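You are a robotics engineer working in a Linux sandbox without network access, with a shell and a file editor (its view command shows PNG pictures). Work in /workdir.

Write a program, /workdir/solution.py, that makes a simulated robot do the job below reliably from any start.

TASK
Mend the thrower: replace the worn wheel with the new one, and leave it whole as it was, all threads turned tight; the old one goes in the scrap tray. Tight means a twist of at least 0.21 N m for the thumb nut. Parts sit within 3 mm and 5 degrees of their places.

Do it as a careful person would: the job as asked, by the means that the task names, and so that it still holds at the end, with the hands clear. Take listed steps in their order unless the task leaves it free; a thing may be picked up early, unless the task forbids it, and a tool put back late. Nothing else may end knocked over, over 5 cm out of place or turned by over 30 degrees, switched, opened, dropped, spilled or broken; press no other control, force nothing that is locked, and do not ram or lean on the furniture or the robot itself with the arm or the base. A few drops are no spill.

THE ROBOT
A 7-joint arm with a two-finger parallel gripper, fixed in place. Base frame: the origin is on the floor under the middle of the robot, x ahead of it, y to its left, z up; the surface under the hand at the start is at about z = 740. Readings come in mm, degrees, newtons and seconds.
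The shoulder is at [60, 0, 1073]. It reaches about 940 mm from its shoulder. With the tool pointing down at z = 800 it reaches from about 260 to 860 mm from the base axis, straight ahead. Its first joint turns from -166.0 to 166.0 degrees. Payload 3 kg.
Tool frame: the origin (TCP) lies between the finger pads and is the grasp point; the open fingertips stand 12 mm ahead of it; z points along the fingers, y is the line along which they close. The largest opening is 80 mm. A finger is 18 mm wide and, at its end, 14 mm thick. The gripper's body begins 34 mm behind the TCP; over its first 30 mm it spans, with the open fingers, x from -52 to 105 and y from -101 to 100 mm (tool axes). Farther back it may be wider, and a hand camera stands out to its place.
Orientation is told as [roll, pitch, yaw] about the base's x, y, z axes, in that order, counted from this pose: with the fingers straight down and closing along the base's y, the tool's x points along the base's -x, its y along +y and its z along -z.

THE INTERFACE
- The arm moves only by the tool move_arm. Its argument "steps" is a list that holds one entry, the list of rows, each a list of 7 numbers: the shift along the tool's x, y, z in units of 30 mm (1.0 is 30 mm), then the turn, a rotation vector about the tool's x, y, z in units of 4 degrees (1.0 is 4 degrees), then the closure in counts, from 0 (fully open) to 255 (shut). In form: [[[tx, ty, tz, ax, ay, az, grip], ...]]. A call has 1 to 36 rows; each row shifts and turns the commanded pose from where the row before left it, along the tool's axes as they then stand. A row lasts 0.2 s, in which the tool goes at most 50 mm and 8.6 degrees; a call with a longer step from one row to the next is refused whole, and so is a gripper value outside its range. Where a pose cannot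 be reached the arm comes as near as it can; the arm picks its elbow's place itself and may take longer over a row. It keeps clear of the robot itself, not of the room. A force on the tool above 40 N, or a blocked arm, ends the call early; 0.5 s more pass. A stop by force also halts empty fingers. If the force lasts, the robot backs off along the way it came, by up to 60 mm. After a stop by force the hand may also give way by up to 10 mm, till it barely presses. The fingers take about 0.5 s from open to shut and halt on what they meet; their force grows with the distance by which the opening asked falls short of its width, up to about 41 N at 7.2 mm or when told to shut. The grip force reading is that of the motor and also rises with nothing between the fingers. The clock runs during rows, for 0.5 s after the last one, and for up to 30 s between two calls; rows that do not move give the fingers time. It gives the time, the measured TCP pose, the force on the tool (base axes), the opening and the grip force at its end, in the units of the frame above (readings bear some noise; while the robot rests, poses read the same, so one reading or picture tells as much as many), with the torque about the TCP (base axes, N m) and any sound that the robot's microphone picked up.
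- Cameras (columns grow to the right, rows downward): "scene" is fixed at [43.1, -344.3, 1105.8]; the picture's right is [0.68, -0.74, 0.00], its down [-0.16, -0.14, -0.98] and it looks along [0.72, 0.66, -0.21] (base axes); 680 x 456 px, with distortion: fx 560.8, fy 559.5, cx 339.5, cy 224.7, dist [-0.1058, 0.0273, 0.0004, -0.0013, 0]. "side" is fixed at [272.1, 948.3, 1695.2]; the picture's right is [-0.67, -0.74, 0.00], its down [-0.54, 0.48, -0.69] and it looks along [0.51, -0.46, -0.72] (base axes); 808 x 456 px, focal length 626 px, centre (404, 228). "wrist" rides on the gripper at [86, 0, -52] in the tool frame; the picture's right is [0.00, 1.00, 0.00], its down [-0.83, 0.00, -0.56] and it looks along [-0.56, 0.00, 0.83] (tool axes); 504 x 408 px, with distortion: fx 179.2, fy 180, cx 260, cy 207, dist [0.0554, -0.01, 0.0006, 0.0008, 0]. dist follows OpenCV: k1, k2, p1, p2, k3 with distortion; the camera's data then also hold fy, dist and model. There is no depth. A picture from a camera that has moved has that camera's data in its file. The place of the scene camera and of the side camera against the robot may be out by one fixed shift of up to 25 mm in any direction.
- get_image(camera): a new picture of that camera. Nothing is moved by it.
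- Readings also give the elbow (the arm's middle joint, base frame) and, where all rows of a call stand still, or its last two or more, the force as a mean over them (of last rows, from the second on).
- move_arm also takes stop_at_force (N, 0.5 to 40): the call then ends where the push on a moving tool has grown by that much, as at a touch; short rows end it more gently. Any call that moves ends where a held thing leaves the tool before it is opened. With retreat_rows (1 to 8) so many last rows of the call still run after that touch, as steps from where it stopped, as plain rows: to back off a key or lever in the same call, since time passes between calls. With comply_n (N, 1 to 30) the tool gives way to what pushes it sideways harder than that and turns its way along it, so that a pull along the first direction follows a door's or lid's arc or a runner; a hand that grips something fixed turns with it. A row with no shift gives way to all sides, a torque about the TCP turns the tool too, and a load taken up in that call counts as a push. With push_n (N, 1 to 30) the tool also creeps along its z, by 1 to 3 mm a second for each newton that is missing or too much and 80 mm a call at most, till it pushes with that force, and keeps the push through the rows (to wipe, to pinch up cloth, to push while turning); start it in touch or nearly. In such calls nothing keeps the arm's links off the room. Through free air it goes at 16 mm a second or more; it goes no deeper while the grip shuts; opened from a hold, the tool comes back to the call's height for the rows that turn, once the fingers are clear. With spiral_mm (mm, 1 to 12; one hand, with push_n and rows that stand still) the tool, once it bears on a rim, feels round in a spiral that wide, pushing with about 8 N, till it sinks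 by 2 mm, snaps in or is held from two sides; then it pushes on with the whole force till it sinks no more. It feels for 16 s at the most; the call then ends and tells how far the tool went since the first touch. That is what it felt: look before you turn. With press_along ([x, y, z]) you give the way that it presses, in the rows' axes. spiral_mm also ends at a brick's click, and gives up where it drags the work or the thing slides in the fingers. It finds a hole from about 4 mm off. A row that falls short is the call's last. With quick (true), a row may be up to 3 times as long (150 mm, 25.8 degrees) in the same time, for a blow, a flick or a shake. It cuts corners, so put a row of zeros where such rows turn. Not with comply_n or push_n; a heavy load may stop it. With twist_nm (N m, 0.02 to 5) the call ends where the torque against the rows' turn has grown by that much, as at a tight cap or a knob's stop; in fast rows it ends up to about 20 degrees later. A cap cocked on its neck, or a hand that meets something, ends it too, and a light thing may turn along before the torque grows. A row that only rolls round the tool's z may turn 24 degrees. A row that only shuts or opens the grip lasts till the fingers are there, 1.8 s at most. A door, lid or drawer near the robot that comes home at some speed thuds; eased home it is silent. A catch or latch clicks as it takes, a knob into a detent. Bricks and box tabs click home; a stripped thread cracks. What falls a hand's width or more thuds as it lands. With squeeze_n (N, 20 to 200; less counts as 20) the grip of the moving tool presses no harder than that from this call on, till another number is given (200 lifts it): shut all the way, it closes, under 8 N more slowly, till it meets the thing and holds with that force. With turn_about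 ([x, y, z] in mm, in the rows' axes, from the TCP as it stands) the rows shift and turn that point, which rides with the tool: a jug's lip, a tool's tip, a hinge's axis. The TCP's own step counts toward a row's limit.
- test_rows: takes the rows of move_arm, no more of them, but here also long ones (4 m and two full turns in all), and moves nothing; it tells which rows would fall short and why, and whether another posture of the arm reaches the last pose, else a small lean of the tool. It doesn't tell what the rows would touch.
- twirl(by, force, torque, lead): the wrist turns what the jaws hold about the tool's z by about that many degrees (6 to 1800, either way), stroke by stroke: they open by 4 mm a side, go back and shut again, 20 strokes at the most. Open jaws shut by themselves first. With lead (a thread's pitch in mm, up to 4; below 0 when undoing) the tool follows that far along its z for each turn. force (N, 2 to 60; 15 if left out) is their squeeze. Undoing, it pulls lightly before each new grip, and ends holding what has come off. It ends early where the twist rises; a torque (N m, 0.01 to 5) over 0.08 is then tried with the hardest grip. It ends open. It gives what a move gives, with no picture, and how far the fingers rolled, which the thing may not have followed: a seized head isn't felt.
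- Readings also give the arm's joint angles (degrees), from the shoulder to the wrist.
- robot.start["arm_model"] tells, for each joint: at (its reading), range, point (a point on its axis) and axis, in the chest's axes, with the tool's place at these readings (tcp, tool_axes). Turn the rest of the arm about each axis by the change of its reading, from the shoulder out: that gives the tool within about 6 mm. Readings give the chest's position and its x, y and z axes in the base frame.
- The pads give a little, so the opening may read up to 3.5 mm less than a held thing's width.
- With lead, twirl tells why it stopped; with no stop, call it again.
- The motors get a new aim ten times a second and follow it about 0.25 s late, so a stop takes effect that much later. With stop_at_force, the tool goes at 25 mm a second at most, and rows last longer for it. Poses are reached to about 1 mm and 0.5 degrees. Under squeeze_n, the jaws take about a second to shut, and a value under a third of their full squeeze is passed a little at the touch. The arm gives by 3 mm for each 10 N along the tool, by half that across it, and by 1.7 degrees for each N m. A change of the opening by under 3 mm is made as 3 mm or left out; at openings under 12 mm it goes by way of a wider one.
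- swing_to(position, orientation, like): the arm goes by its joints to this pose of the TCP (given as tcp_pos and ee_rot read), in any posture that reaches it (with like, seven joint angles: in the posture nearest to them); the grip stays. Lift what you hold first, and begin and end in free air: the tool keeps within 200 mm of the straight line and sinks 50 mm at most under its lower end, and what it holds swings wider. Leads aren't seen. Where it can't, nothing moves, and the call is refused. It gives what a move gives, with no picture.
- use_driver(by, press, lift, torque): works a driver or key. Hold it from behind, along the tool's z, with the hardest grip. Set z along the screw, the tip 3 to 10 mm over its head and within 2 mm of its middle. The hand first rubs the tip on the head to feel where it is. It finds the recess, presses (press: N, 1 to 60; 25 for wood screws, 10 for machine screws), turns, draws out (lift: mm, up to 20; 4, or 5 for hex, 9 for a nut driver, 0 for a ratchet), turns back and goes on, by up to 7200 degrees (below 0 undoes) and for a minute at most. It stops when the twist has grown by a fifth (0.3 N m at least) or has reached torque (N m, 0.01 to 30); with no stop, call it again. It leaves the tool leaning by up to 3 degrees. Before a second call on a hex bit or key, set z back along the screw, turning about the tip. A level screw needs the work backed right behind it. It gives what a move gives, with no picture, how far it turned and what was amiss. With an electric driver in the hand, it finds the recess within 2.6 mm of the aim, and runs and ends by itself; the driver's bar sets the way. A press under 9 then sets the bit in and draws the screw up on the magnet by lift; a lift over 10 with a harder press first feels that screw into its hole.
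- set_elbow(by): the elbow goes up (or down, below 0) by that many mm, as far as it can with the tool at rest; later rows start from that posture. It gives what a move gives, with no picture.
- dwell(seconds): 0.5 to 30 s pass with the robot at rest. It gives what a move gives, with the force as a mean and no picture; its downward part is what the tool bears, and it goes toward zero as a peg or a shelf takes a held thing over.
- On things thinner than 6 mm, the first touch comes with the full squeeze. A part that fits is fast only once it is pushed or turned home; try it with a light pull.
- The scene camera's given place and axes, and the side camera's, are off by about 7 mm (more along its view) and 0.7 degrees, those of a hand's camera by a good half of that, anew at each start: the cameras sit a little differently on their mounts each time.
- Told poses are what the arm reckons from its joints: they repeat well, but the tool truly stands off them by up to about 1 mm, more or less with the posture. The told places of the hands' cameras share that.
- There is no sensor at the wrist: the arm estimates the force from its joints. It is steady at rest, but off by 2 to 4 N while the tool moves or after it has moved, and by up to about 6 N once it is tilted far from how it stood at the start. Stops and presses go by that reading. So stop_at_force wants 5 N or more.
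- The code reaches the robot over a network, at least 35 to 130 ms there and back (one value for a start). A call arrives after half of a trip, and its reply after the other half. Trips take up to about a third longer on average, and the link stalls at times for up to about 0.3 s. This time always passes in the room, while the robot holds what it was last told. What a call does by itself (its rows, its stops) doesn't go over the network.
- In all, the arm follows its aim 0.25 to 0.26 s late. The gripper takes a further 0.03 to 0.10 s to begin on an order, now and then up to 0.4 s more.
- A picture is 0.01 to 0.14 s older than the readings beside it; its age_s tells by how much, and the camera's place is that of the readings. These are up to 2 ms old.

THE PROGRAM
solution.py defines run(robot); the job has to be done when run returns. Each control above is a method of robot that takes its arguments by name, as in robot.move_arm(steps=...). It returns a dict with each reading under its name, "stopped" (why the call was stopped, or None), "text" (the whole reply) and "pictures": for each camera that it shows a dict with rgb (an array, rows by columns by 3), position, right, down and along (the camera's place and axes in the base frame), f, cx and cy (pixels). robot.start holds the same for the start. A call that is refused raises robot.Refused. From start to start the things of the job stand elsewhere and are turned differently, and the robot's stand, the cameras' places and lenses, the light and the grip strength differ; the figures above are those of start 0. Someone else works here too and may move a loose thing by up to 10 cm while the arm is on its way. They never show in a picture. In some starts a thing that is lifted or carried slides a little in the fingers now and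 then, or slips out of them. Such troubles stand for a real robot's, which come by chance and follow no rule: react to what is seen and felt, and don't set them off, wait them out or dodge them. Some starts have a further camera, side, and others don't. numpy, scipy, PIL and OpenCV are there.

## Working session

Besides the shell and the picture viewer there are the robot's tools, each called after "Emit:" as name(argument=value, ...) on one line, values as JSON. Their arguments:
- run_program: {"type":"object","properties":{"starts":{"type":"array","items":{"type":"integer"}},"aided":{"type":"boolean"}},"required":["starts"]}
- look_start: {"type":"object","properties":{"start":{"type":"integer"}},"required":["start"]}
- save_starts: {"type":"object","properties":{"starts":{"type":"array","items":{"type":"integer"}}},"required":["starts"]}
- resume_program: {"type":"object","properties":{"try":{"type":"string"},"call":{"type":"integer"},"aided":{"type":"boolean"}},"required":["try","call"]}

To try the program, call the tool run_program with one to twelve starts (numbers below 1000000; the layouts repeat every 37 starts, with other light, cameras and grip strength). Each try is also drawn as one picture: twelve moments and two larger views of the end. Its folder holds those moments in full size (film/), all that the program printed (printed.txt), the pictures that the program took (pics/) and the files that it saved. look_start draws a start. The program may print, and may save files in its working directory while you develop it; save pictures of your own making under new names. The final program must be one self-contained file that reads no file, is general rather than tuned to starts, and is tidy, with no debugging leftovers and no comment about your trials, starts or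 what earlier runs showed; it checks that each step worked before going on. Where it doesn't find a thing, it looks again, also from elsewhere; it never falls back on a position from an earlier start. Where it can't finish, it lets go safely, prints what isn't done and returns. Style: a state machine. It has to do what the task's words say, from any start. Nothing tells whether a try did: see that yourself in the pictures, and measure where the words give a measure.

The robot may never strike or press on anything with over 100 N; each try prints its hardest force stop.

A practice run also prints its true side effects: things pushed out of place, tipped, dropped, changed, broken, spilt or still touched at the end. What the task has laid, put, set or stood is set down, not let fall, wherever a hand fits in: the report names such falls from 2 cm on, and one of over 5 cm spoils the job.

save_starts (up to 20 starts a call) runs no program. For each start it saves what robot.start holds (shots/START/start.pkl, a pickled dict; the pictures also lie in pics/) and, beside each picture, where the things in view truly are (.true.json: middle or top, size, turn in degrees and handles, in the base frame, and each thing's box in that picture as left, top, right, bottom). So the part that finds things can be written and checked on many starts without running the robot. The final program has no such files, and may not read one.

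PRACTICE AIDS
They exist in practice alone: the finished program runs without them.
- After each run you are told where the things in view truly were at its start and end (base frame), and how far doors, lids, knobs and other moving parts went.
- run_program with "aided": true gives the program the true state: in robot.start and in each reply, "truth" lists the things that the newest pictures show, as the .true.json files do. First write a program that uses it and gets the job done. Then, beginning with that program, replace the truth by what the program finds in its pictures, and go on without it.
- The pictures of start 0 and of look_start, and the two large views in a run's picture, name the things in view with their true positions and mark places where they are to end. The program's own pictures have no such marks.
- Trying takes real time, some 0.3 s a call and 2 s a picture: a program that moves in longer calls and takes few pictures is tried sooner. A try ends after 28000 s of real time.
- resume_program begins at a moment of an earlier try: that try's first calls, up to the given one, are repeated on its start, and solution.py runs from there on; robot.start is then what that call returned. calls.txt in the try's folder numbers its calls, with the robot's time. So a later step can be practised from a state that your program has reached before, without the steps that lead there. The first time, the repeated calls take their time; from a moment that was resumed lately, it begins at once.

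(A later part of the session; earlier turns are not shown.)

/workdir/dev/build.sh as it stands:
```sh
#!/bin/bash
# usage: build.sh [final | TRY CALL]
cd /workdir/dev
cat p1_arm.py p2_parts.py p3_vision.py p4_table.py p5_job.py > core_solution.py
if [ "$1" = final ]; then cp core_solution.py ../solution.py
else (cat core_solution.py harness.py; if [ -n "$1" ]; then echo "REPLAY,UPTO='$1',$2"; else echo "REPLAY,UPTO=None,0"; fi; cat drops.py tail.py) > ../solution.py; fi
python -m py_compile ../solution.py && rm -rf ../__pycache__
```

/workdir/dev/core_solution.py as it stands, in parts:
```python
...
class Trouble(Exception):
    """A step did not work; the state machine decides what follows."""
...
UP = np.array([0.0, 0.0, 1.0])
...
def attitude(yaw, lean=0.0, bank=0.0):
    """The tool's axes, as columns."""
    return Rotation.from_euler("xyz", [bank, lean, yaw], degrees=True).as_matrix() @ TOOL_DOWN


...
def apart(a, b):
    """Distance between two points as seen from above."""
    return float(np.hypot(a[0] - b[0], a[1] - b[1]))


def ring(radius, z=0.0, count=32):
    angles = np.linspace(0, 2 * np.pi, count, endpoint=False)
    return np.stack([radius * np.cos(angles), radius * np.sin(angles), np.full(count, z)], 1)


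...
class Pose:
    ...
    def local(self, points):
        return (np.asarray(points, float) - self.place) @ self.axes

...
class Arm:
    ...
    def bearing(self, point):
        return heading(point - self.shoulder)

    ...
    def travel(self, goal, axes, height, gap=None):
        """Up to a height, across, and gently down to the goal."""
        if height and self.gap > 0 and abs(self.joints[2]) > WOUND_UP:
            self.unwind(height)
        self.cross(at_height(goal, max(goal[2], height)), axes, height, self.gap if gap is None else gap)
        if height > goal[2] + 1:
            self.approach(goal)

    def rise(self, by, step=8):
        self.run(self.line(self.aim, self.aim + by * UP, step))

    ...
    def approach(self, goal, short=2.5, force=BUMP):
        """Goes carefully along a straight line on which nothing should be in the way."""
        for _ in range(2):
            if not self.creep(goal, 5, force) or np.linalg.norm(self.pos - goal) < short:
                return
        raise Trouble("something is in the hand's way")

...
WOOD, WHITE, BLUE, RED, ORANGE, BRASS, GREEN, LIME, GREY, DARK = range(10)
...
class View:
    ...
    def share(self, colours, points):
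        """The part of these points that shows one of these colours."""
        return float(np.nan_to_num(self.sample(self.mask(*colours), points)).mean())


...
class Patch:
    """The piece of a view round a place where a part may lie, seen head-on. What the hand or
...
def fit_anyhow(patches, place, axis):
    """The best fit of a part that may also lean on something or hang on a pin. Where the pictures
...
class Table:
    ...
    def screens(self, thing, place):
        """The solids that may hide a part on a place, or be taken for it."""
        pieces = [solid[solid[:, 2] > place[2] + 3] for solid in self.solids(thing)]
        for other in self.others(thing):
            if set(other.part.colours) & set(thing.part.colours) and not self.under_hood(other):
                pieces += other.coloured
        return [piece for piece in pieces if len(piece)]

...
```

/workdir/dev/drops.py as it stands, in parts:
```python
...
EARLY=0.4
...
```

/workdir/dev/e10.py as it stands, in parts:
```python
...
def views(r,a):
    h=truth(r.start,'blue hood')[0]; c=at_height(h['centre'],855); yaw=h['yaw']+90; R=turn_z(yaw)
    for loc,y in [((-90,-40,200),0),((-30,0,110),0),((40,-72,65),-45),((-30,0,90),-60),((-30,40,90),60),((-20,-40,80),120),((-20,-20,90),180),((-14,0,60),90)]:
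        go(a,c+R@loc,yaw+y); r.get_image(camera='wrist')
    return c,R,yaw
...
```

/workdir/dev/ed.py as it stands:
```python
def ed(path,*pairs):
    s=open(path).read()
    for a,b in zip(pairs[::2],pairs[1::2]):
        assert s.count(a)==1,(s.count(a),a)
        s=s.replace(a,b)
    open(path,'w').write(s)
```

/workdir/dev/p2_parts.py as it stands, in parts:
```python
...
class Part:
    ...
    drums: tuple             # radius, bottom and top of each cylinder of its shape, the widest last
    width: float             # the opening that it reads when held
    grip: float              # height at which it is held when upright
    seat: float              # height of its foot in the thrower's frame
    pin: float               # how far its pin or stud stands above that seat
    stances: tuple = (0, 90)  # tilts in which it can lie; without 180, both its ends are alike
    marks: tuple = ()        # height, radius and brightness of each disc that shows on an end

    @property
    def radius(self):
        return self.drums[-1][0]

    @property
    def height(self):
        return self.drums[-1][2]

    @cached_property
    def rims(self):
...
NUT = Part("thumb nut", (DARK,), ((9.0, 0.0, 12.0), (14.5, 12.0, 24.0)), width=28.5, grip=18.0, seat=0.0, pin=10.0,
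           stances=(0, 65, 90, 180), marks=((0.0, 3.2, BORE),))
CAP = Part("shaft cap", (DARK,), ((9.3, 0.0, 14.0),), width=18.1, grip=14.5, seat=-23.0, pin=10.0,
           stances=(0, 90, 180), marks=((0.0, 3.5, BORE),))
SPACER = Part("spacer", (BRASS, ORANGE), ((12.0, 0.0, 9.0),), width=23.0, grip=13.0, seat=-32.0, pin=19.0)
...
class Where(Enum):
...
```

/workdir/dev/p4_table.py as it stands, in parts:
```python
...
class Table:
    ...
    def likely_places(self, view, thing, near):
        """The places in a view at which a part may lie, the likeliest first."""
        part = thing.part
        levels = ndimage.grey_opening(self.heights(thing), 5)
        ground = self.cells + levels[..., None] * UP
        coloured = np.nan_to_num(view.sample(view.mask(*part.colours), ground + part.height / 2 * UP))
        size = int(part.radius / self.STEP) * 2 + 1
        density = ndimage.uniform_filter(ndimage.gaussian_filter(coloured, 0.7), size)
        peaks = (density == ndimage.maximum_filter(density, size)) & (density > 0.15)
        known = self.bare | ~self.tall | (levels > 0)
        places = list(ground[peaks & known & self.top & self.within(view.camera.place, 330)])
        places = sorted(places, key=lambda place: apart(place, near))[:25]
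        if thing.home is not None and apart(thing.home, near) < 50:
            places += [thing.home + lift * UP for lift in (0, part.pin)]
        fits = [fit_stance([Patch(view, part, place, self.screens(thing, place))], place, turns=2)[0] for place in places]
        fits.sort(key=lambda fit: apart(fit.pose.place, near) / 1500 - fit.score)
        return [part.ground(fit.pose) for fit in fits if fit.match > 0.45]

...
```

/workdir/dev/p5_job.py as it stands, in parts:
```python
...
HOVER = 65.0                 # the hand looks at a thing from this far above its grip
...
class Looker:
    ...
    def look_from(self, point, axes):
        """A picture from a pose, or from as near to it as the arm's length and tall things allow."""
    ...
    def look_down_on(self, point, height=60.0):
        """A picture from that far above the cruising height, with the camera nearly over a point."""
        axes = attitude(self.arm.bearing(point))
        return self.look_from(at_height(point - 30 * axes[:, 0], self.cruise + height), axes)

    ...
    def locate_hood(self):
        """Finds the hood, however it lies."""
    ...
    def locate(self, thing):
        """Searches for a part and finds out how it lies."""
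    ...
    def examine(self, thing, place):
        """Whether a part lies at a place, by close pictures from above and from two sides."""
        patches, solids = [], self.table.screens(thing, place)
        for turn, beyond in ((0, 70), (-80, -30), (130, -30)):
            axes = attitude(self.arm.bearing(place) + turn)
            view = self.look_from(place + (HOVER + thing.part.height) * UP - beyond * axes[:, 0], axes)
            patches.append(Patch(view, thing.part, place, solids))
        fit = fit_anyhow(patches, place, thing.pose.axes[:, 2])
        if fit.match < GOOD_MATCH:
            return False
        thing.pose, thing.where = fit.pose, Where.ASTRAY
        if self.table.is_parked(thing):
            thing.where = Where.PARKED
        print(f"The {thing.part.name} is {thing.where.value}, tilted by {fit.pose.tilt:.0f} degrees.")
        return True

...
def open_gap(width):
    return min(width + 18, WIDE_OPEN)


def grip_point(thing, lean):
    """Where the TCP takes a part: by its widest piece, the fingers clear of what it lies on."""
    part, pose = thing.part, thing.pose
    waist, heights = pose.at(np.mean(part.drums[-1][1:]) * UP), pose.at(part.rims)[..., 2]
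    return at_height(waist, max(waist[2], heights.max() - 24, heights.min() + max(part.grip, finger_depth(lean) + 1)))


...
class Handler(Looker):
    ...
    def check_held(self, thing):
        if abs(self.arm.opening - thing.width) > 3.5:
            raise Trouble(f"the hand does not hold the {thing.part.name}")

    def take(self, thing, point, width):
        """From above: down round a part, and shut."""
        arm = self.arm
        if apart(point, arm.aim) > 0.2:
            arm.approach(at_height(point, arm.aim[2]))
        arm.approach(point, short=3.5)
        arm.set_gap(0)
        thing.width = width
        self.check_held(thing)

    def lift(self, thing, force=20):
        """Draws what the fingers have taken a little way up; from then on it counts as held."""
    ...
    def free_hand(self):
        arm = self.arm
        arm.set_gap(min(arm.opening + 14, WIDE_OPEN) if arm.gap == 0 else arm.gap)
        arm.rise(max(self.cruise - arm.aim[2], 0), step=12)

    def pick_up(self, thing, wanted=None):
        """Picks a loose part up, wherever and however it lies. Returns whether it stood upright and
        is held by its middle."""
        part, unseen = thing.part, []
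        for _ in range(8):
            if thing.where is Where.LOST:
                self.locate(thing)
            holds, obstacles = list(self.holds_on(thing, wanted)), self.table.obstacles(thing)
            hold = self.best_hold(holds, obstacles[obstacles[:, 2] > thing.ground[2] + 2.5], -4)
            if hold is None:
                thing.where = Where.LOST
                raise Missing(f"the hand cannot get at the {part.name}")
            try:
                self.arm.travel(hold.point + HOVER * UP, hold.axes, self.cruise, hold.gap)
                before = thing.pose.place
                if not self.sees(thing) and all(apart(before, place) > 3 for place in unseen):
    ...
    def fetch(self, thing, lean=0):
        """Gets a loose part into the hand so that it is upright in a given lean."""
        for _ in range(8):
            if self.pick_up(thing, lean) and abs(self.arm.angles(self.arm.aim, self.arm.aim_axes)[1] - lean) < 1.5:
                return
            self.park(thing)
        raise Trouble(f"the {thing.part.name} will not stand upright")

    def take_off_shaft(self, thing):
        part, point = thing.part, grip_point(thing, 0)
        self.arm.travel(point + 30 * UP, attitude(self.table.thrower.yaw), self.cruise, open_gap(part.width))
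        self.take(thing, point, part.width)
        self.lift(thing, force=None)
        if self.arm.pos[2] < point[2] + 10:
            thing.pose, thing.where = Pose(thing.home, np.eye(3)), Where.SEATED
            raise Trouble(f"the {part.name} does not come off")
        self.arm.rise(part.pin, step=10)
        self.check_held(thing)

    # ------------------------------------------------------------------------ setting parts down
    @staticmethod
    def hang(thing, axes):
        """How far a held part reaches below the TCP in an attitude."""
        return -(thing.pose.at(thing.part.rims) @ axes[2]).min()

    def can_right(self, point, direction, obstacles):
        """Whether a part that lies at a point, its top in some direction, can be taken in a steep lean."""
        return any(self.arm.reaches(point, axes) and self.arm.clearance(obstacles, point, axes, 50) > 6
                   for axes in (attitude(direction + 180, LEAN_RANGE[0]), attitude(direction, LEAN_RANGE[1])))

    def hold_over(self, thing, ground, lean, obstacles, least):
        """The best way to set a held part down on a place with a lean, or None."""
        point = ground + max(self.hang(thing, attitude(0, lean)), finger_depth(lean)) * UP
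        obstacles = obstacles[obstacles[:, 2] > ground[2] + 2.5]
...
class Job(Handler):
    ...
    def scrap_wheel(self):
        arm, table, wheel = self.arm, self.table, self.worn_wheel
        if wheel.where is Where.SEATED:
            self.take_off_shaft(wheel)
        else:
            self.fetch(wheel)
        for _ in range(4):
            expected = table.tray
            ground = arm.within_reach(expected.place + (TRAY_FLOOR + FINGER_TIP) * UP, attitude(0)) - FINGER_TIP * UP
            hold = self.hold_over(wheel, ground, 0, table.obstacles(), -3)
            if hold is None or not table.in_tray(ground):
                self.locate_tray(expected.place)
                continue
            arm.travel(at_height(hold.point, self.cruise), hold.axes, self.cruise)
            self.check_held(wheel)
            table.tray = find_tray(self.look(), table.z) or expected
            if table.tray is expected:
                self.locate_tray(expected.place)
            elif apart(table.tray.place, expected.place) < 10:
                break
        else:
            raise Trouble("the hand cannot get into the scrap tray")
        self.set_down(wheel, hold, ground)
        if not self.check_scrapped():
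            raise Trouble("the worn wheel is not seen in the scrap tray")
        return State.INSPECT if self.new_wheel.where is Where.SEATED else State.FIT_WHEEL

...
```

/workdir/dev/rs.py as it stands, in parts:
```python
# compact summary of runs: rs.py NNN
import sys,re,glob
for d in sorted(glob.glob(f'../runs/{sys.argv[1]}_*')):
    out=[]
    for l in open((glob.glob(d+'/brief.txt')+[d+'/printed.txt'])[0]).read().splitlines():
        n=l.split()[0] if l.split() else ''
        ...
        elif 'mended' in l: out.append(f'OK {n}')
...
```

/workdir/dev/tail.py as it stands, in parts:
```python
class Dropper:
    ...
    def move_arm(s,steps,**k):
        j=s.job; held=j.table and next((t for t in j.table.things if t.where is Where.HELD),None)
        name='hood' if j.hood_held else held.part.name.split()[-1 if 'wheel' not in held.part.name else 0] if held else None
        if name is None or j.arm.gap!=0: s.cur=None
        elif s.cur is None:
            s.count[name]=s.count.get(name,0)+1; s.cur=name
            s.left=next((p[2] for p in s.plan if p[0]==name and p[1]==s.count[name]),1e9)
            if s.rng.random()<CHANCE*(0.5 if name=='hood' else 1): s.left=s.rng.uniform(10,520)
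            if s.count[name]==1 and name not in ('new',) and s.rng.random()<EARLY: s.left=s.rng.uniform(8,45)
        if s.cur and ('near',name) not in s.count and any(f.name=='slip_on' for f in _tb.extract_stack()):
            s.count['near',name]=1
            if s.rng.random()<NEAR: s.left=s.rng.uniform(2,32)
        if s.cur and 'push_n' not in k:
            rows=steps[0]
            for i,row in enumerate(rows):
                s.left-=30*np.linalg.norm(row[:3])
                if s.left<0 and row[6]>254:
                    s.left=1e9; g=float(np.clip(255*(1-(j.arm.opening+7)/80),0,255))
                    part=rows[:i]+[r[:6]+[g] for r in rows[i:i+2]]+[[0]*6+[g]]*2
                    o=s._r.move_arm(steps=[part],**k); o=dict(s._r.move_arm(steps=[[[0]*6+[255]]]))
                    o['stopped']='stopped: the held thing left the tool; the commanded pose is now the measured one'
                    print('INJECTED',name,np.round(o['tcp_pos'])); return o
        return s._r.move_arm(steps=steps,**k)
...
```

```bash
cd /workdir/dev; python - <<'E'
from ed import ed
ed('p5_job.py',
'''        arm = self.arm
        tool = Pose(arm.pos, arm.axes)
        thing.pose, thing.where = Pose(tool.local(thing.pose.place), arm.axes.T @ thing.pose.axes), Where.HELD
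        if force:
            arm.approach(arm.aim + 15 * UP, force=force)
        else:
            arm.rise(15, step=3)
        self.check_held(thing)
''','''        arm, lying = self.arm, thing.pose
        tool = Pose(arm.pos, arm.axes)
        thing.pose, thing.where = Pose(tool.local(lying.place), arm.axes.T @ lying.axes), Where.HELD
        with suppress(Trouble):
            if force:
                arm.approach(arm.aim + 15 * UP, force=force)
            else:
                arm.rise(15, step=3)
        self.check_held(thing)
        if arm.pos[2] < tool.place[2] + 10:
            thing.pose, thing.where = lying, Where.SEATED if thing.is_near_home(lying.place, 5) else Where.LOST
            raise Trouble(f"the {thing.part.name} does not come up")
''',
'''    def pick_up(self, thing, wanted=None):
''','''    def take_off_shaft(self, thing):
        part, thing.pose = thing.part, Pose(thing.home, np.eye(3))
        point = grip_point(thing, 0)
        self.arm.travel(point + 30 * UP, attitude(self.table.thrower.yaw), self.cruise, open_gap(part.width))
        self.take(thing, point, part.width)
        self.lift(thing, force=None)
        self.arm.rise(part.pin, step=10)
        self.check_held(thing)

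    def retrieve(self, thing):
        """Finds a lost part. A small one that is back on its shaft is taken off it at once."""
        part = thing.part
        if part in (CAP, SPACER) and thing.is_near_home(thing.pose.place, 30):
            view = self.look_down_on(thing.home, 0)
            if view.share(part.colours, thing.home + ring(0.7 * part.radius, part.height)) > 0.3:
                try:
                    return self.take_off_shaft(thing)
                except Trouble:
                    if thing.where is not Where.LOST:
                        raise
                    self.free_hand()
        self.locate(thing)

    def pick_up(self, thing, wanted=None):
''',
'''            if thing.where is Where.LOST:
                self.locate(thing)
            holds, obstacles''','''            if thing.where is Where.SEATED and part is not NUT:
                self.take_off_shaft(thing)
            if thing.where is Where.LOST:
                self.retrieve(thing)
            if thing.where is Where.HELD:
                return True
            holds, obstacles''',
'''    def take_off_shaft(self, thing):
        part, point = thing.part, grip_point(thing, 0)
        self.arm.travel(point + 30 * UP, attitude(self.table.thrower.yaw), self.cruise, open_gap(part.width))
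        self.take(thing, point, part.width)
        self.lift(thing, force=None)
        if self.arm.pos[2] < point[2] + 10:
            thing.pose, thing.where = Pose(thing.home, np.eye(3)), Where.SEATED
            raise Trouble(f"the {part.name} does not come off")
        self.arm.rise(part.pin, step=10)
        self.check_held(thing)

''','',
'''            if thing.where is Where.LOST:
                self.locate(thing)
            if thing.where not in''','''            if thing.where is Where.LOST:
                self.retrieve(thing)
            if thing.where not in''',
'''        if wheel.where is Where.SEATED:
            self.take_off_shaft(wheel)
        else:
            self.fetch(wheel)
''','''        self.fetch(wheel)
''')
ed('p2_parts.py','''    @property
    def coloured(self):''','''    def is_near_home(self, place, distance):
        return self.home is not None and apart(place, self.home) < distance

    @property
    def coloured(self):''')
ed('p4_table.py','if thing.home is not None and apart(thing.home, near) < 50:','if thing.is_near_home(near, 50):')
E
./lg.sh 029_start195 100 456 200 | grep -v "travel/cross\|look_from/travel\|/look PIC $" | cut -c1-200 | head -120
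```

```text
103 lift_hood/take_hood/approach/creep 369.7 13 p 610.3 500.3 869.1 r -0.1 -0.1 89.9 F -1.3 0.0 2.3 Mz 0.07 op 40.0 0.0 stop=12.0  
104 lift_hood/take_hood/set_gap 370.7 1 p 610.3 500.4 869.2 r -0.1 -0.1 89.9 F -1.4 0.1 2.5 Mz 0.07 op 14.8 35.2 sque=200  
>> INJECTED hood [611. 500. 917.]
105 lift_hood/take_hood/approach/creep 374.7 22 p 610.6 500.5 916.8 r 0.0 -0.1 89.9 F -1.7 -0.3 -1.8 Mz -0.07 op 0.0 27.2 stop=25 stopped: the held thing left the tool 
>> That did not work: the arm was stopped: the held thing left the tool.
>> Next: lift the hood off.
106 recover/free_hand/set_gap 375.6 1 p 610.6 500.5 916.9 r 0.0 -0.1 89.9 F -1.7 -0.3 -1.8 Mz -0.06 op 14.0 0.0 sque=200  
107 recover/free_hand/rise 378.0 9 p 610.5 499.6 1020.3 r 0.0 -0.1 89.9 F 0.2 1.0 -1.0 Mz -0.04 op 14.0 0.1  
109 d/locate_hood/search/look_down_on/look_from/look PIC blue hood [626.0, 500.0, 831.0] y-90 t0
117 lift_hood/take_hood/approach/creep 394.1 13 p 612.8 499.6 869.6 r -0.3 -0.1 89.9 F -1.5 0.3 -0.4 Mz 0.09 op 39.8 0.1 stop=12.0  
118 lift_hood/take_hood/set_gap 395.2 1 p 611.5 500.0 869.7 r -0.2 0.0 90.0 F -4.6 1.3 0.2 Mz 0.03 op 14.8 35.3 sque=200  
119 lift_hood/take_hood/approach/creep 400.2 22 p 612.3 499.2 974.6 r 0.1 0.0 90.0 F -0.4 -0.4 -5.5 Mz -0.16 op 15.1 35.4 stop=25  
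120 lift_hood/park_hood/carry_hood/held_hood/look PIC blue hood [627.0, 499.0, 936.0] y-90 t0
122 _hood/park_hood/carry_hood/travel/approach/creep 410.0 20 p 681.7 73.2 876.7 r 0.0 0.0 89.9 F -1.4 0.9 -1.1 Mz 0.09 op 15.1 35.1 stop=12.0  
123 lift_hood/park_hood/carry_hood/held_hood/look PIC blue hood [696.0, 73.0, 838.0] y-90 t0
125 lift_hood/park_hood/touch_down/creep 414.4 12 p 680.0 74.3 827.4 r 0.0 0.0 90.0 F -1.0 2.5 -2.6 Mz -0.01 op 15.1 34.7 stop=7.0 stopped in row 11: TOUCH 
126 lift_hood/park_hood/release_hood/set_gap 415.4 1 p 680.1 74.3 827.5 r 0.0 0.0 90.0 F -1.0 2.4 0.0 Mz -0.01 op 40.0 0.0 sque=200  
127 lift_hood/park_hood/release_hood/rise 416.5 3 p 679.8 74.8 851.9 r 0.0 0.0 90.0 F -1.0 0.2 -0.6 Mz -0.03 op 40.0 0.1  
128 lift_hood/park_hood/release_hood/rise 417.7 3 p 679.9 74.5 916.7 r 0.0 0.0 90.0 F 0.6 1.2 0.8 Mz -0.14 op 40.0 0.0  
129 lift_hood/park_hood/release_hood/look PIC brass spacer [600.0, 557.0, 827.0] y-90 t0; blue hood [695.0, 75.0, 788.0] y-90 t0; shaft cap [600.0, 443.0, 839.0] y-90 t0
>> Next: have the thumb nuts at hand.
>> Next: tell which wheel is worn.
131 choose_wheel/look_from/look PIC shaft cap [600.0, 557.0, 839.0] y-90 t0
>> Next: pull the shaft cap off.
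133 pull_cap/take_off_shaft/travel/approach/creep 424.5 5 p 601.0 442.3 877.0 r -0.1 0.0 -0.2 F -1.1 1.6 0.0 Mz -0.02 op 35.6 0.1 stop=12.0  
134 pull_cap/take_off_shaft/take/approach/creep 426.4 7 p 600.5 443.1 846.3 r -0.1 0.0 -0.2 F -0.6 0.1 1.2 Mz -0.13 op 35.6 0.1 stop=12.0  
135 pull_cap/take_off_shaft/take/set_gap 427.4 1 p 600.5 443.2 846.4 r -0.1 0.0 -0.2 F -0.5 0.7 1.3 Mz -0.11 op 18.2 34.7 sque=200  
>> INJECTED cap [601. 443. 862.]
136 pull_cap/take_off_shaft/lift/rise 430.6 6 p 600.9 443.3 861.7 r -0.2 0.2 -0.2 F -0.1 2.2 -0.1 Mz -0.12 op 0.0 26.0 stopped: the held thing left the tool 
>> That did not work: the arm was stopped: the held thing left the tool.
>> Next: pull the shaft cap off.
137 recover/free_hand/set_gap 431.5 1 p 601.0 443.3 861.7 r -0.2 0.2 -0.2 F -0.1 2.3 -0.1 Mz -0.12 op 14.0 0.0 sque=200  
138 recover/free_hand/rise 432.9 4 p 601.3 442.6 901.2 r -0.2 0.1 -0.3 F -0.1 2.1 1.2 Mz -0.14 op 14.0 0.1  
140 _aside/locate/search/look_down_on/look_from/look PIC shaft cap [600.0, 443.0, 840.0] y-90 t0
>> The shaft cap is found somewhere else, tilted by 116 degrees.
237 /put_aside/pick_up/locate/examine/look_from/look PIC blue hood [621.0, 68.0, 788.0] y-90 t0
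>> That did not work: the shaft cap is nowhere to be seen.
>> Next: pull the shaft cap off.
292 recover/free_hand/set_gap 757.4 1 p 533.2 64.0 961.4 r 0.1 -0.2 7.6 F 0.5 0.4 0.0 Mz -0.06 op 80.1 0.0 sque=200  
293 recover/free_hand/rise 758.1 1 p 533.2 64.0 961.4 r 0.1 -0.2 7.6 F 0.5 0.4 0.1 Mz -0.06 op 80.1 0.1  
>> The shaft cap is found somewhere else, tilted by 90 degrees.
377 pull_cap/put_aside/pick_up/travel/approach/creep 932.0 2 p 609.2 54.2 893.0 r 0.0 15.0 94.5 F 0.9 1.7 0.6 Mz 0.02 op 36.4 0.0 stop=12.0  
>> The shaft cap is found somewhere else, tilted by 92 degrees.
425 pull_cap/put_aside/pick_up/travel/approach/creep 1023.3 2 p 608.8 52.6 893.0 r 0.0 14.9 93.1 F 0.2 -0.1 0.7 Mz 0.07 op 35.8 0.0 stop=12.0  
427 pull_cap/put_aside/pick_up/take/approach/creep 1026.8 14 p 609.3 52.9 828.1 r 0.0 14.9 93.1 F -1.1 1.0 0.6 Mz -0.02 op 35.8 0.0 stop=12.0  
428 pull_cap/put_aside/pick_up/take/set_gap 1027.8 1 p 609.3 52.8 827.9 r 0.0 14.8 93.0 F -0.4 0.8 0.4 Mz -0.05 op 15.1 34.7 sque=200  
429 pull_cap/put_aside/pick_up/lift/approach/creep 1029.2 4 p 609.0 52.5 842.7 r 0.1 14.9 93.1 F -0.8 0.6 -3.2 Mz -0.07 op 15.1 35.3 stop=20  
432 pull_cap/put_aside/park/travel/approach/creep 1041.5 15 p 393.5 651.5 853.1 r -0.4 -24.9 159.9 F 0.1 1.7 -2.5 Mz 0.09 op 14.8 35.1 stop=12.0 stopped in row 13: TOUCH 
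433 pull_cap/put_aside/park/travel/approach/creep 1043.0 5 p 393.4 651.3 835.6 r -0.4 -24.0 160.4 F -3.1 1.5 7.5 Mz -0.1 op 14.8 35.2 stop=12.0  
434 pull_cap/put_aside/park/look PIC blue hood [382.0, 671.0, 790.0] y-20 t1; worn wheel [600.0, 443.0, 809.0] y-105 t0
436 pull_cap/put_aside/park/travel/approach/creep 1052.3 15 p 374.7 330.2 861.5 r -0.4 -24.6 100.0 F -2.5 1.5 -0.1 Mz -0.24 op 14.8 34.7 stop=12.0 stopped in row 11: TOUCH 
437 pull_cap/put_aside/park/travel/approach/creep 1053.4 7 p 374.7 329.7 861.8 r -0.2 -25.1 99.9 F -1.4 1.8 0.1 Mz -0.04 op 14.8 35.1 stop=12.0 stopped in row 2: TOUCH 
>> That did not work: something is in the hand's way.
>> Next: pull the shaft cap off.
439 recover/park/travel/approach/creep 1063.2 15 p 355.2 429.9 856.1 r -0.4 -25.0 130.1 F -0.2 -0.3 -1.7 Mz -0.07 op 14.8 34.5 stop=12.0 stopped in row 12: TOUCH 
440 recover/park/travel/approach/creep 1064.6 6 p 355.4 429.7 847.2 r -0.4 -24.8 130.2 F -1.1 -0.6 -0.2 Mz -0.03 op 14.8 34.9 stop=12.0 stopped in row 4: TOUCH 
>> That did not work: something is in the hand's way.
>> Next: pull the shaft cap off.
442 recover/park/travel/approach/creep 1076.6 15 p 375.7 369.5 834.4 r -0.1 -25.7 170.2 F -1.2 1.9 1.4 Mz 0.21 op 14.8 34.7 stop=12.0 stopped in row 15: TOUCH 
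443 recover/park/travel/approach/creep 1077.6 1 p 375.8 369.8 834.2 r 0.1 -25.4 170.1 F -2.1 0.3 -1.7 Mz 0.11 op 14.8 35.3 stop=12.0 stopped in row 1: TOUCH 
>> That did not work: something is in the hand's way.
>> Next: pull the shaft cap off.
445 recover/park/travel/approach/creep 1090.6 15 p 358.1 410.4 844.4 r -3.1 -25.7 101.2 F 0.2 -1.3 4.6 Mz -0.31 op 14.8 35.3 stop=12.0 stopped in row 15: TOUCH 
446 recover/park/travel/approach/creep 1091.7 3 p 357.9 410.3 844.2 r -3.5 -25.4 101.5 F -1.2 -0.3 1.6 Mz -0.24 op 14.8 35.1 stop=12.0 stopped in row 3: TOUCH 
>> That did not work: something is in the hand's way.
449 give_up/recover/park/travel/approach/creep 1107.6 15 p 375.7 330.9 832.9 r 0.0 -24.5 -99.8 F 1.2 -1.3 6.7 Mz 0.13 op 15.1 35.3 stop=12.0  
450 give_up/recover/park/look PIC blue hood [359.0, 317.0, 788.0] y80 t0; thumb nut [374.0, 431.0, 755.0] y145 t94; thumb nut [429.0, 514.0, 752.0] y-137 t0
452 give_up/recover/park/travel/approach/creep 1119.9 15 p 436.2 109.8 852.9 r -0.8 -25.3 110.6 F -1.0 1.7 -0.7 Mz -0.03 op 15.1 35.1 stop=12.0 stopped in row 13: TOUCH 
453 give_up/recover/park/travel/approach/creep 1121.4 5 p 435.8 109.1 845.6 r -0.6 -25.5 110.3 F -5.2 -4.0 7.4 Mz -0.24 op 15.1 34.5 stop=12.0 stopped in row 4: TOUCH 
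454 give_up/touch_down/creep 1122.5 36 p 435.7 109.3 845.5 r -0.5 -25.5 110.3 F -4.0 -1.2 6.6 Mz 0.1 op 15.1 35.5 stop=7.0 stopped in row 3: TOUCH 
455 give_up/free_hand/set_gap 1123.4 1 p 435.6 110.9 845.3 r -0.2 -24.9 110.2 F -1.4 3.2 1.1 Mz 0.07 op 29.1 0.4 sque=200  
456 give_up/free_hand/rise 1125.0 5 p 435.6 109.7 901.3 r -0.2 -24.9 110.1 F -1.7 0.0 0.4 Mz 0.01 op 29.1 0.1  
>> Not done: pull the shaft cap off; take the spacer off; put the worn wheel in the scrap tray; fit the new wheel; put the spacer back; press the shaft cap on; put the hood back; turn the thumb nuts t
>> thrower (array([625.26, 499.87, 855.4 ]), -0.14) mount [ 0.31  4.08  2.19 -0.22 -0.24 -0.45] clock [436. 110. 901.] 456
```

```bash
cd /workdir/dev; python - <<'E'
from ed import ed
ed('p5_job.py',
'''        patches, solids = [], self.table.screens(thing, place)
        for turn, beyond in ((0, 70), (-80, -30), (130, -30)):
            axes = attitude(self.arm.bearing(place) + turn)
            view = self.look_from(place + (HOVER + thing.part.height) * UP - beyond * axes[:, 0], axes)
            patches.append(Patch(view, thing.part, place, solids))
        fit = fit_anyhow(patches, place, thing.pose.axes[:, 2])
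''','''        views = []
        for turn, beyond in ((0, 70), (-80, -30), (130, -30)):
            axes = attitude(self.arm.bearing(place) + turn)
            views.append(self.look_from(place + (HOVER + thing.part.height) * UP - beyond * axes[:, 0], axes))
        if views[0].share((BLUE,), place + ring(25)) > 0.4:      # it may be the handle of a hood that was moved
            self.hood_near = place
            self.locate_hood()
        solids = self.table.screens(thing, place)
        fit = fit_anyhow([Patch(view, thing.part, place, solids) for view in views], place, thing.pose.axes[:, 2])
''')
ed('tail.py','''if s.count[name]==1 and name not in ('new',) and s.rng.random()<EARLY''','''if s.count[name]==1 and name not in ('new',) and s.rng.random()<(EARLY if name!='worn' else 0.8)''')
E
./build.sh
```

```text
(no output)
```

Emit:
run_program(starts=[173,174,182,183,195,184,185,186], aided=true)

```text
start 173: the program ran to its end; ended at 1591 s after 656 calls; force stops 0; side effects: none; picture: runs/030_start173/film.png
truly, at the start (base frame, mm): drive wheel middle [650.0, 457.0, 809.0], turned -90.0 degrees; new wheel middle [448.0, 216.0, 754.0], turned -5.0 degrees; brass spacer middle [650.0, 343.0, 827.0], turned -90.0 degrees; blue hood middle [675.0, 400.0, 831.0], turned -90.0 degrees; thumb nut middle [731.0, 472.0, 867.0], turned -90.0 degrees; thumb nut middle [731.0, 328.0, 867.0], turned -90.0 degrees; worn wheel middle [650.0, 343.0, 809.0], turned -90.0 degrees; thrower scrap top [750.0, 142.0, 744.0], turned 146.0 degrees
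truly, at the end (base frame, mm): new wheel middle [650.0, 343.0, 809.0], turned -151.0 degrees; brass spacer middle [650.0, 343.0, 827.0], turned -122.0 degrees; blue hood middle [676.0, 400.0, 831.0], turned -90.0 degrees; thumb nut middle [731.0, 472.0, 867.0], turned -38.0 degrees; thumb nut middle [731.0, 328.0, 867.0], turned -110.0 degrees; worn wheel middle [751.0, 140.0, 758.0], turned -142.0 degrees; thrower scrap top [751.0, 142.0, 744.0], turned 146.0 degrees; scrap tray middle [751.0, 142.0, 755.0], turned 146.0 degrees; ball thrower leaflet middle [945.0, 748.0, 873.0], turned -85.0 degrees

start 174: the program ran to its end; ended at 1140 s after 526 calls; force stops 0; side effects: none; picture: runs/030_start174/film.png
truly, at the start (base frame, mm): drive wheel middle [600.0, 357.0, 809.0], turned -90.0 degrees; new wheel middle [651.0, 83.0, 754.0], turned -130.0 degrees; brass spacer middle [600.0, 243.0, 827.0], turned -90.0 degrees; blue hood middle [625.0, 300.0, 831.0], turned -90.0 degrees; thumb nut middle [681.0, 372.0, 867.0], turned -90.0 degrees; thumb nut middle [681.0, 228.0, 867.0], turned -90.0 degrees; worn wheel middle [600.0, 243.0, 809.0], turned -90.0 degrees; thrower scrap top [715.0, -120.0, 744.0], turned -90.0 degrees
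truly, at the end (base frame, mm): new wheel middle [600.0, 243.0, 809.0], turned -30.0 degrees; brass spacer middle [600.0, 243.0, 827.0], turned -100.0 degrees; blue hood middle [625.0, 300.0, 831.0], turned -90.0 degrees; thumb nut middle [681.0, 372.0, 867.0], turned -96.0 degrees; thumb nut middle [681.0, 228.0, 867.0], turned -70.0 degrees; worn wheel middle [716.0, -119.0, 758.0], turned -91.0 degrees; thrower scrap top [716.0, -120.0, 744.0], turned -90.0 degrees; ball thrower leaflet middle [960.0, 589.0, 873.0], turned -77.0 degrees

start 182: the program ran to its end; ended at 1012 s after 442 calls; force stops 1, the hardest at 44 N; side effects: none; picture: runs/030_start182/film.png
truly, at the start (base frame, mm): new wheel middle [330.0, 364.0, 754.0], turned 52.0 degrees; blue hood middle [194.0, 689.0, 831.0], turned -45.0 degrees; thumb nut middle [183.0, 780.0, 867.0], turned -45.0 degrees; thumb nut middle [285.0, 678.0, 867.0], turned -45.0 degrees; thrower scrap top [555.0, 456.0, 744.0], turned -45.0 degrees; scrap tray middle [555.0, 456.0, 755.0], turned -45.0 degrees
truly, at the end (base frame, mm): new wheel middle [217.0, 632.0, 809.0], turned -45.0 degrees; blue hood middle [195.0, 690.0, 831.0], turned -45.0 degrees; thumb nut middle [183.0, 780.0, 867.0], turned -114.0 degrees; thumb nut middle [285.0, 678.0, 867.0], turned 99.0 degrees; worn wheel middle [554.0, 454.0, 758.0], turned -45.0 degrees; thrower scrap top [555.0, 456.0, 744.0], turned -45.0 degrees; ball thrower leaflet middle [208.0, 1033.0, 873.0], turned -44.0 degrees

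start 183: the program ran to its end; ended at 783 s after 338 calls; force stops 0; side effects: none; picture: runs/030_start183/film.png
truly, at the start (base frame, mm): new wheel middle [611.0, 91.0, 754.0], turned -95.0 degrees; blue hood middle [675.0, 350.0, 831.0], turned -90.0 degrees; thumb nut middle [731.0, 422.0, 867.0], turned -90.0 degrees; thumb nut middle [731.0, 278.0, 867.0], turned -90.0 degrees; worn wheel middle [650.0, 293.0, 809.0], turned -90.0 degrees; thrower scrap top [780.0, 153.0, 744.0], turned -106.0 degrees
truly, at the end (base frame, mm): new wheel middle [650.0, 293.0, 809.0], turned -90.0 degrees; blue hood middle [675.0, 350.0, 831.0], turned -90.0 degrees; thumb nut middle [731.0, 422.0, 867.0], turned -94.0 degrees; thumb nut middle [731.0, 278.0, 867.0], turned 55.0 degrees; worn wheel middle [779.0, 153.0, 758.0], turned -71.0 degrees; thrower scrap top [780.0, 153.0, 744.0], turned -106.0 degrees; scrap tray middle [780.0, 153.0, 755.0], turned -106.0 degrees; ball thrower leaflet middle [979.0, 601.0, 873.0], turned -88.0 degrees

start 195: the program ran to its end; ended at 1135 s after 445 calls; force stops 0; side effects: none; picture: runs/030_start195/film.png
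truly, at the start (base frame, mm): drive wheel middle [600.0, 557.0, 809.0], turned -90.0 degrees; new wheel middle [486.0, 250.0, 754.0], turned -125.0 degrees; blue hood middle [625.0, 500.0, 831.0], turned -90.0 degrees; thumb nut middle [681.0, 572.0, 867.0], turned -90.0 degrees; thumb nut middle [681.0, 428.0, 867.0], turned -90.0 degrees; worn wheel middle [600.0, 443.0, 809.0], turned -90.0 degrees; thrower scrap top [731.0, 309.0, 744.0], turned 115.0 degrees
truly, at the end (base frame, mm): new wheel middle [600.0, 443.0, 809.0], turned 28.0 degrees; blue hood middle [625.0, 500.0, 831.0], turned -90.0 degrees; thumb nut middle [681.0, 572.0, 867.0], turned -106.0 degrees; thumb nut middle [681.0, 428.0, 867.0], turned 56.0 degrees; worn wheel middle [731.0, 309.0, 758.0], turned -100.0 degrees; thrower scrap top [732.0, 309.0, 744.0], turned 115.0 degrees; scrap tray middle [732.0, 309.0, 755.0], turned 115.0 degrees

start 184: the program ran to its end; ended at 1497 s after 577 calls; force stops 0; side effects: none; picture: runs/030_start184/film.png
truly, at the start (base frame, mm): drive wheel middle [700.0, 457.0, 809.0], turned -90.0 degrees; new wheel middle [842.0, 230.0, 754.0], turned -136.0 degrees; blue hood middle [725.0, 400.0, 831.0], turned -90.0 degrees; thumb nut middle [781.0, 472.0, 867.0], turned -90.0 degrees; thumb nut middle [781.0, 328.0, 867.0], turned -90.0 degrees; thrower scrap top [815.0, -20.0, 744.0], turned -90.0 degrees
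truly, at the end (base frame, mm): new wheel middle [700.0, 342.0, 809.0], turned 151.0 degrees; blue hood middle [726.0, 400.0, 831.0], turned -90.0 degrees; thumb nut middle [781.0, 472.0, 867.0], turned -113.0 degrees; thumb nut middle [781.0, 328.0, 867.0], turned -110.0 degrees; worn wheel middle [815.0, -20.0, 758.0], turned -80.0 degrees; thrower scrap top [815.0, -20.0, 744.0], turned -90.0 degrees

start 185: the program ran to its end; ended at 1495 s after 586 calls; force stops 0; side effects: none; picture: runs/030_start185/film.png
truly, at the start (base frame, mm): drive wheel middle [700.0, 457.0, 809.0], turned -90.0 degrees; brass spacer middle [700.0, 457.0, 827.0], turned -90.0 degrees; new wheel middle [750.0, 124.0, 754.0], turned 167.0 degrees; blue hood middle [725.0, 400.0, 831.0], turned -90.0 degrees; thumb nut middle [781.0, 472.0, 867.0], turned -90.0 degrees; thumb nut middle [781.0, 328.0, 867.0], turned -90.0 degrees; thrower scrap top [815.0, -20.0, 744.0], turned -90.0 degrees
truly, at the end (base frame, mm): drive wheel middle [700.0, 457.0, 809.0], turned -90.0 degrees; brass spacer middle [700.0, 457.0, 827.0], turned -90.0 degrees; new wheel middle [700.0, 343.0, 809.0], turned 29.0 degrees; blue hood middle [725.0, 401.0, 831.0], turned -90.0 degrees; thumb nut middle [781.0, 472.0, 867.0], turned -73.0 degrees; thumb nut middle [781.0, 328.0, 867.0], turned 34.0 degrees; worn wheel middle [813.0, -21.0, 758.0], turned -90.0 degrees; thrower scrap top [815.0, -20.0, 744.0], turned -90.0 degrees

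start 186: the program ran to its end; ended at 1078 s after 405 calls; force stops 0; side effects: none; picture: runs/030_start186/film.png
truly, at the start (base frame, mm): new wheel middle [497.0, 658.0, 754.0], turned -135.0 degrees; blue hood middle [265.0, 689.0, 831.0], turned -45.0 degrees; thumb nut middle [254.0, 780.0, 867.0], turned -45.0 degrees; thumb nut middle [356.0, 678.0, 867.0], turned -45.0 degrees; worn wheel middle [288.0, 631.0, 809.0], turned -45.0 degrees; thrower scrap top [626.0, 456.0, 744.0], turned -45.0 degrees
truly, at the end (base frame, mm): new wheel middle [288.0, 632.0, 809.0], turned 134.0 degrees; blue hood middle [265.0, 690.0, 831.0], turned -45.0 degrees; thumb nut middle [254.0, 780.0, 867.0], turned -43.0 degrees; thumb nut middle [356.0, 678.0, 867.0], turned 118.0 degrees; thrower scrap top [625.0, 455.0, 744.0], turned -45.0 degrees; ball thrower leaflet middle [280.0, 1125.0, 873.0], turned -36.0 degrees
```

```bash
cd /workdir/dev; python rs.py 030 | cut -c1-900; grep -h "STOP" ../runs/030_*/brief.txt | grep -v "left the tool" | cut -c1-220; grep -h "tight at" ../runs/030_*/brief.txt | tr '\n' ' '
```

```text
030_start173 0p | 106 DROP hood | 138 DROP cap 180 180 90 0p | 241 DROP worn 1 | 298 DROP new 376:[the new wheel is nowhere to be seen.] 1 | 433 DROP spacer | 462 DROP cap 0 | 521 DROP nut 0 OK 649
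030_start174 0p | 44 DROP nut 180 65 | 134 DROP hood | 182 DROP spacer | REAL 193 take_spacer 90 0p | 238 DROP worn | REAL 257 fit_wheel 0p | 282 DROP new 5 | 339 DROP spacer | 368 DROP cap | 417 DROP nut 0 OK 518
030_start182 0p | 105 DROP cap | 145 DROP worn 3 | 202 DROP new 174 | 277 DROP cap | REAL 293 fit_cap 293:[the shaft cap does not snap home.] 0p OK 438
030_start183 0p | 84 DROP hood | 130 DROP spacer 130:[the hand does not hold the spacer.] | 193 DROP spacer OK 335
030_start184 0p | 132 DROP cap 90 180 90 0p | 232 DROP spacer | 257 DROP worn 180 | 351 DROP spacer | 419 DROP nut 0 OK 572
030_start185 0p | 43 DROP nut 90 62:miss 90 81:miss 90 101:miss 90 121:miss 65 | 280 DROP new 2 | 353 DROP cap | 402 DROP nut 90 65 OK 582
030_start186 0p | 145 DROP worn | 184 DROP new 4 | 258 DROP cap OK 402
030_start195 0p | 105 DROP hood | 136 DROP cap 136:[the hand does not hold the shaft cap.] | 161 DROP spacer | 185 DROP worn | 208 DROP new 4 | 267 DROP spacer OK 439
  STOP 293 fit_cap/creep stopped in row 3: the force on the tool passed its limit at 44 N (the readings are from after the stop); the commanded pose is now
571 A thumb nut is tight at 0.65 N m. 639 A thumb nut is tight at 0.45 N m. 467 A thumb nut is tight at 0.59 N m. 508 A thumb nut is tight at 0.39 N m. 386 A thumb nut is tight at 0.63 N m. 428 A thumb nut is tight at 0.39 N m. 284 A thumb nut is tight at 0.68 N m. 325 A thumb nut is tight at 0.45 N m. 484 A thumb nut is tight at 0.55 N m. 562 A thumb nut is tight at 0.64 N m. 495 A thumb nut is tight at 0.57 N m. 572 A thumb nut is tight at 0.46 N m. 332 A thumb nut is tight at 0.43 N m. 392 A thumb nut is tight at 0.39 N m. 359 A thumb nut is tight at 0.54 N m. 429 A thumb nut is tight at 0.53 N m. 
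```

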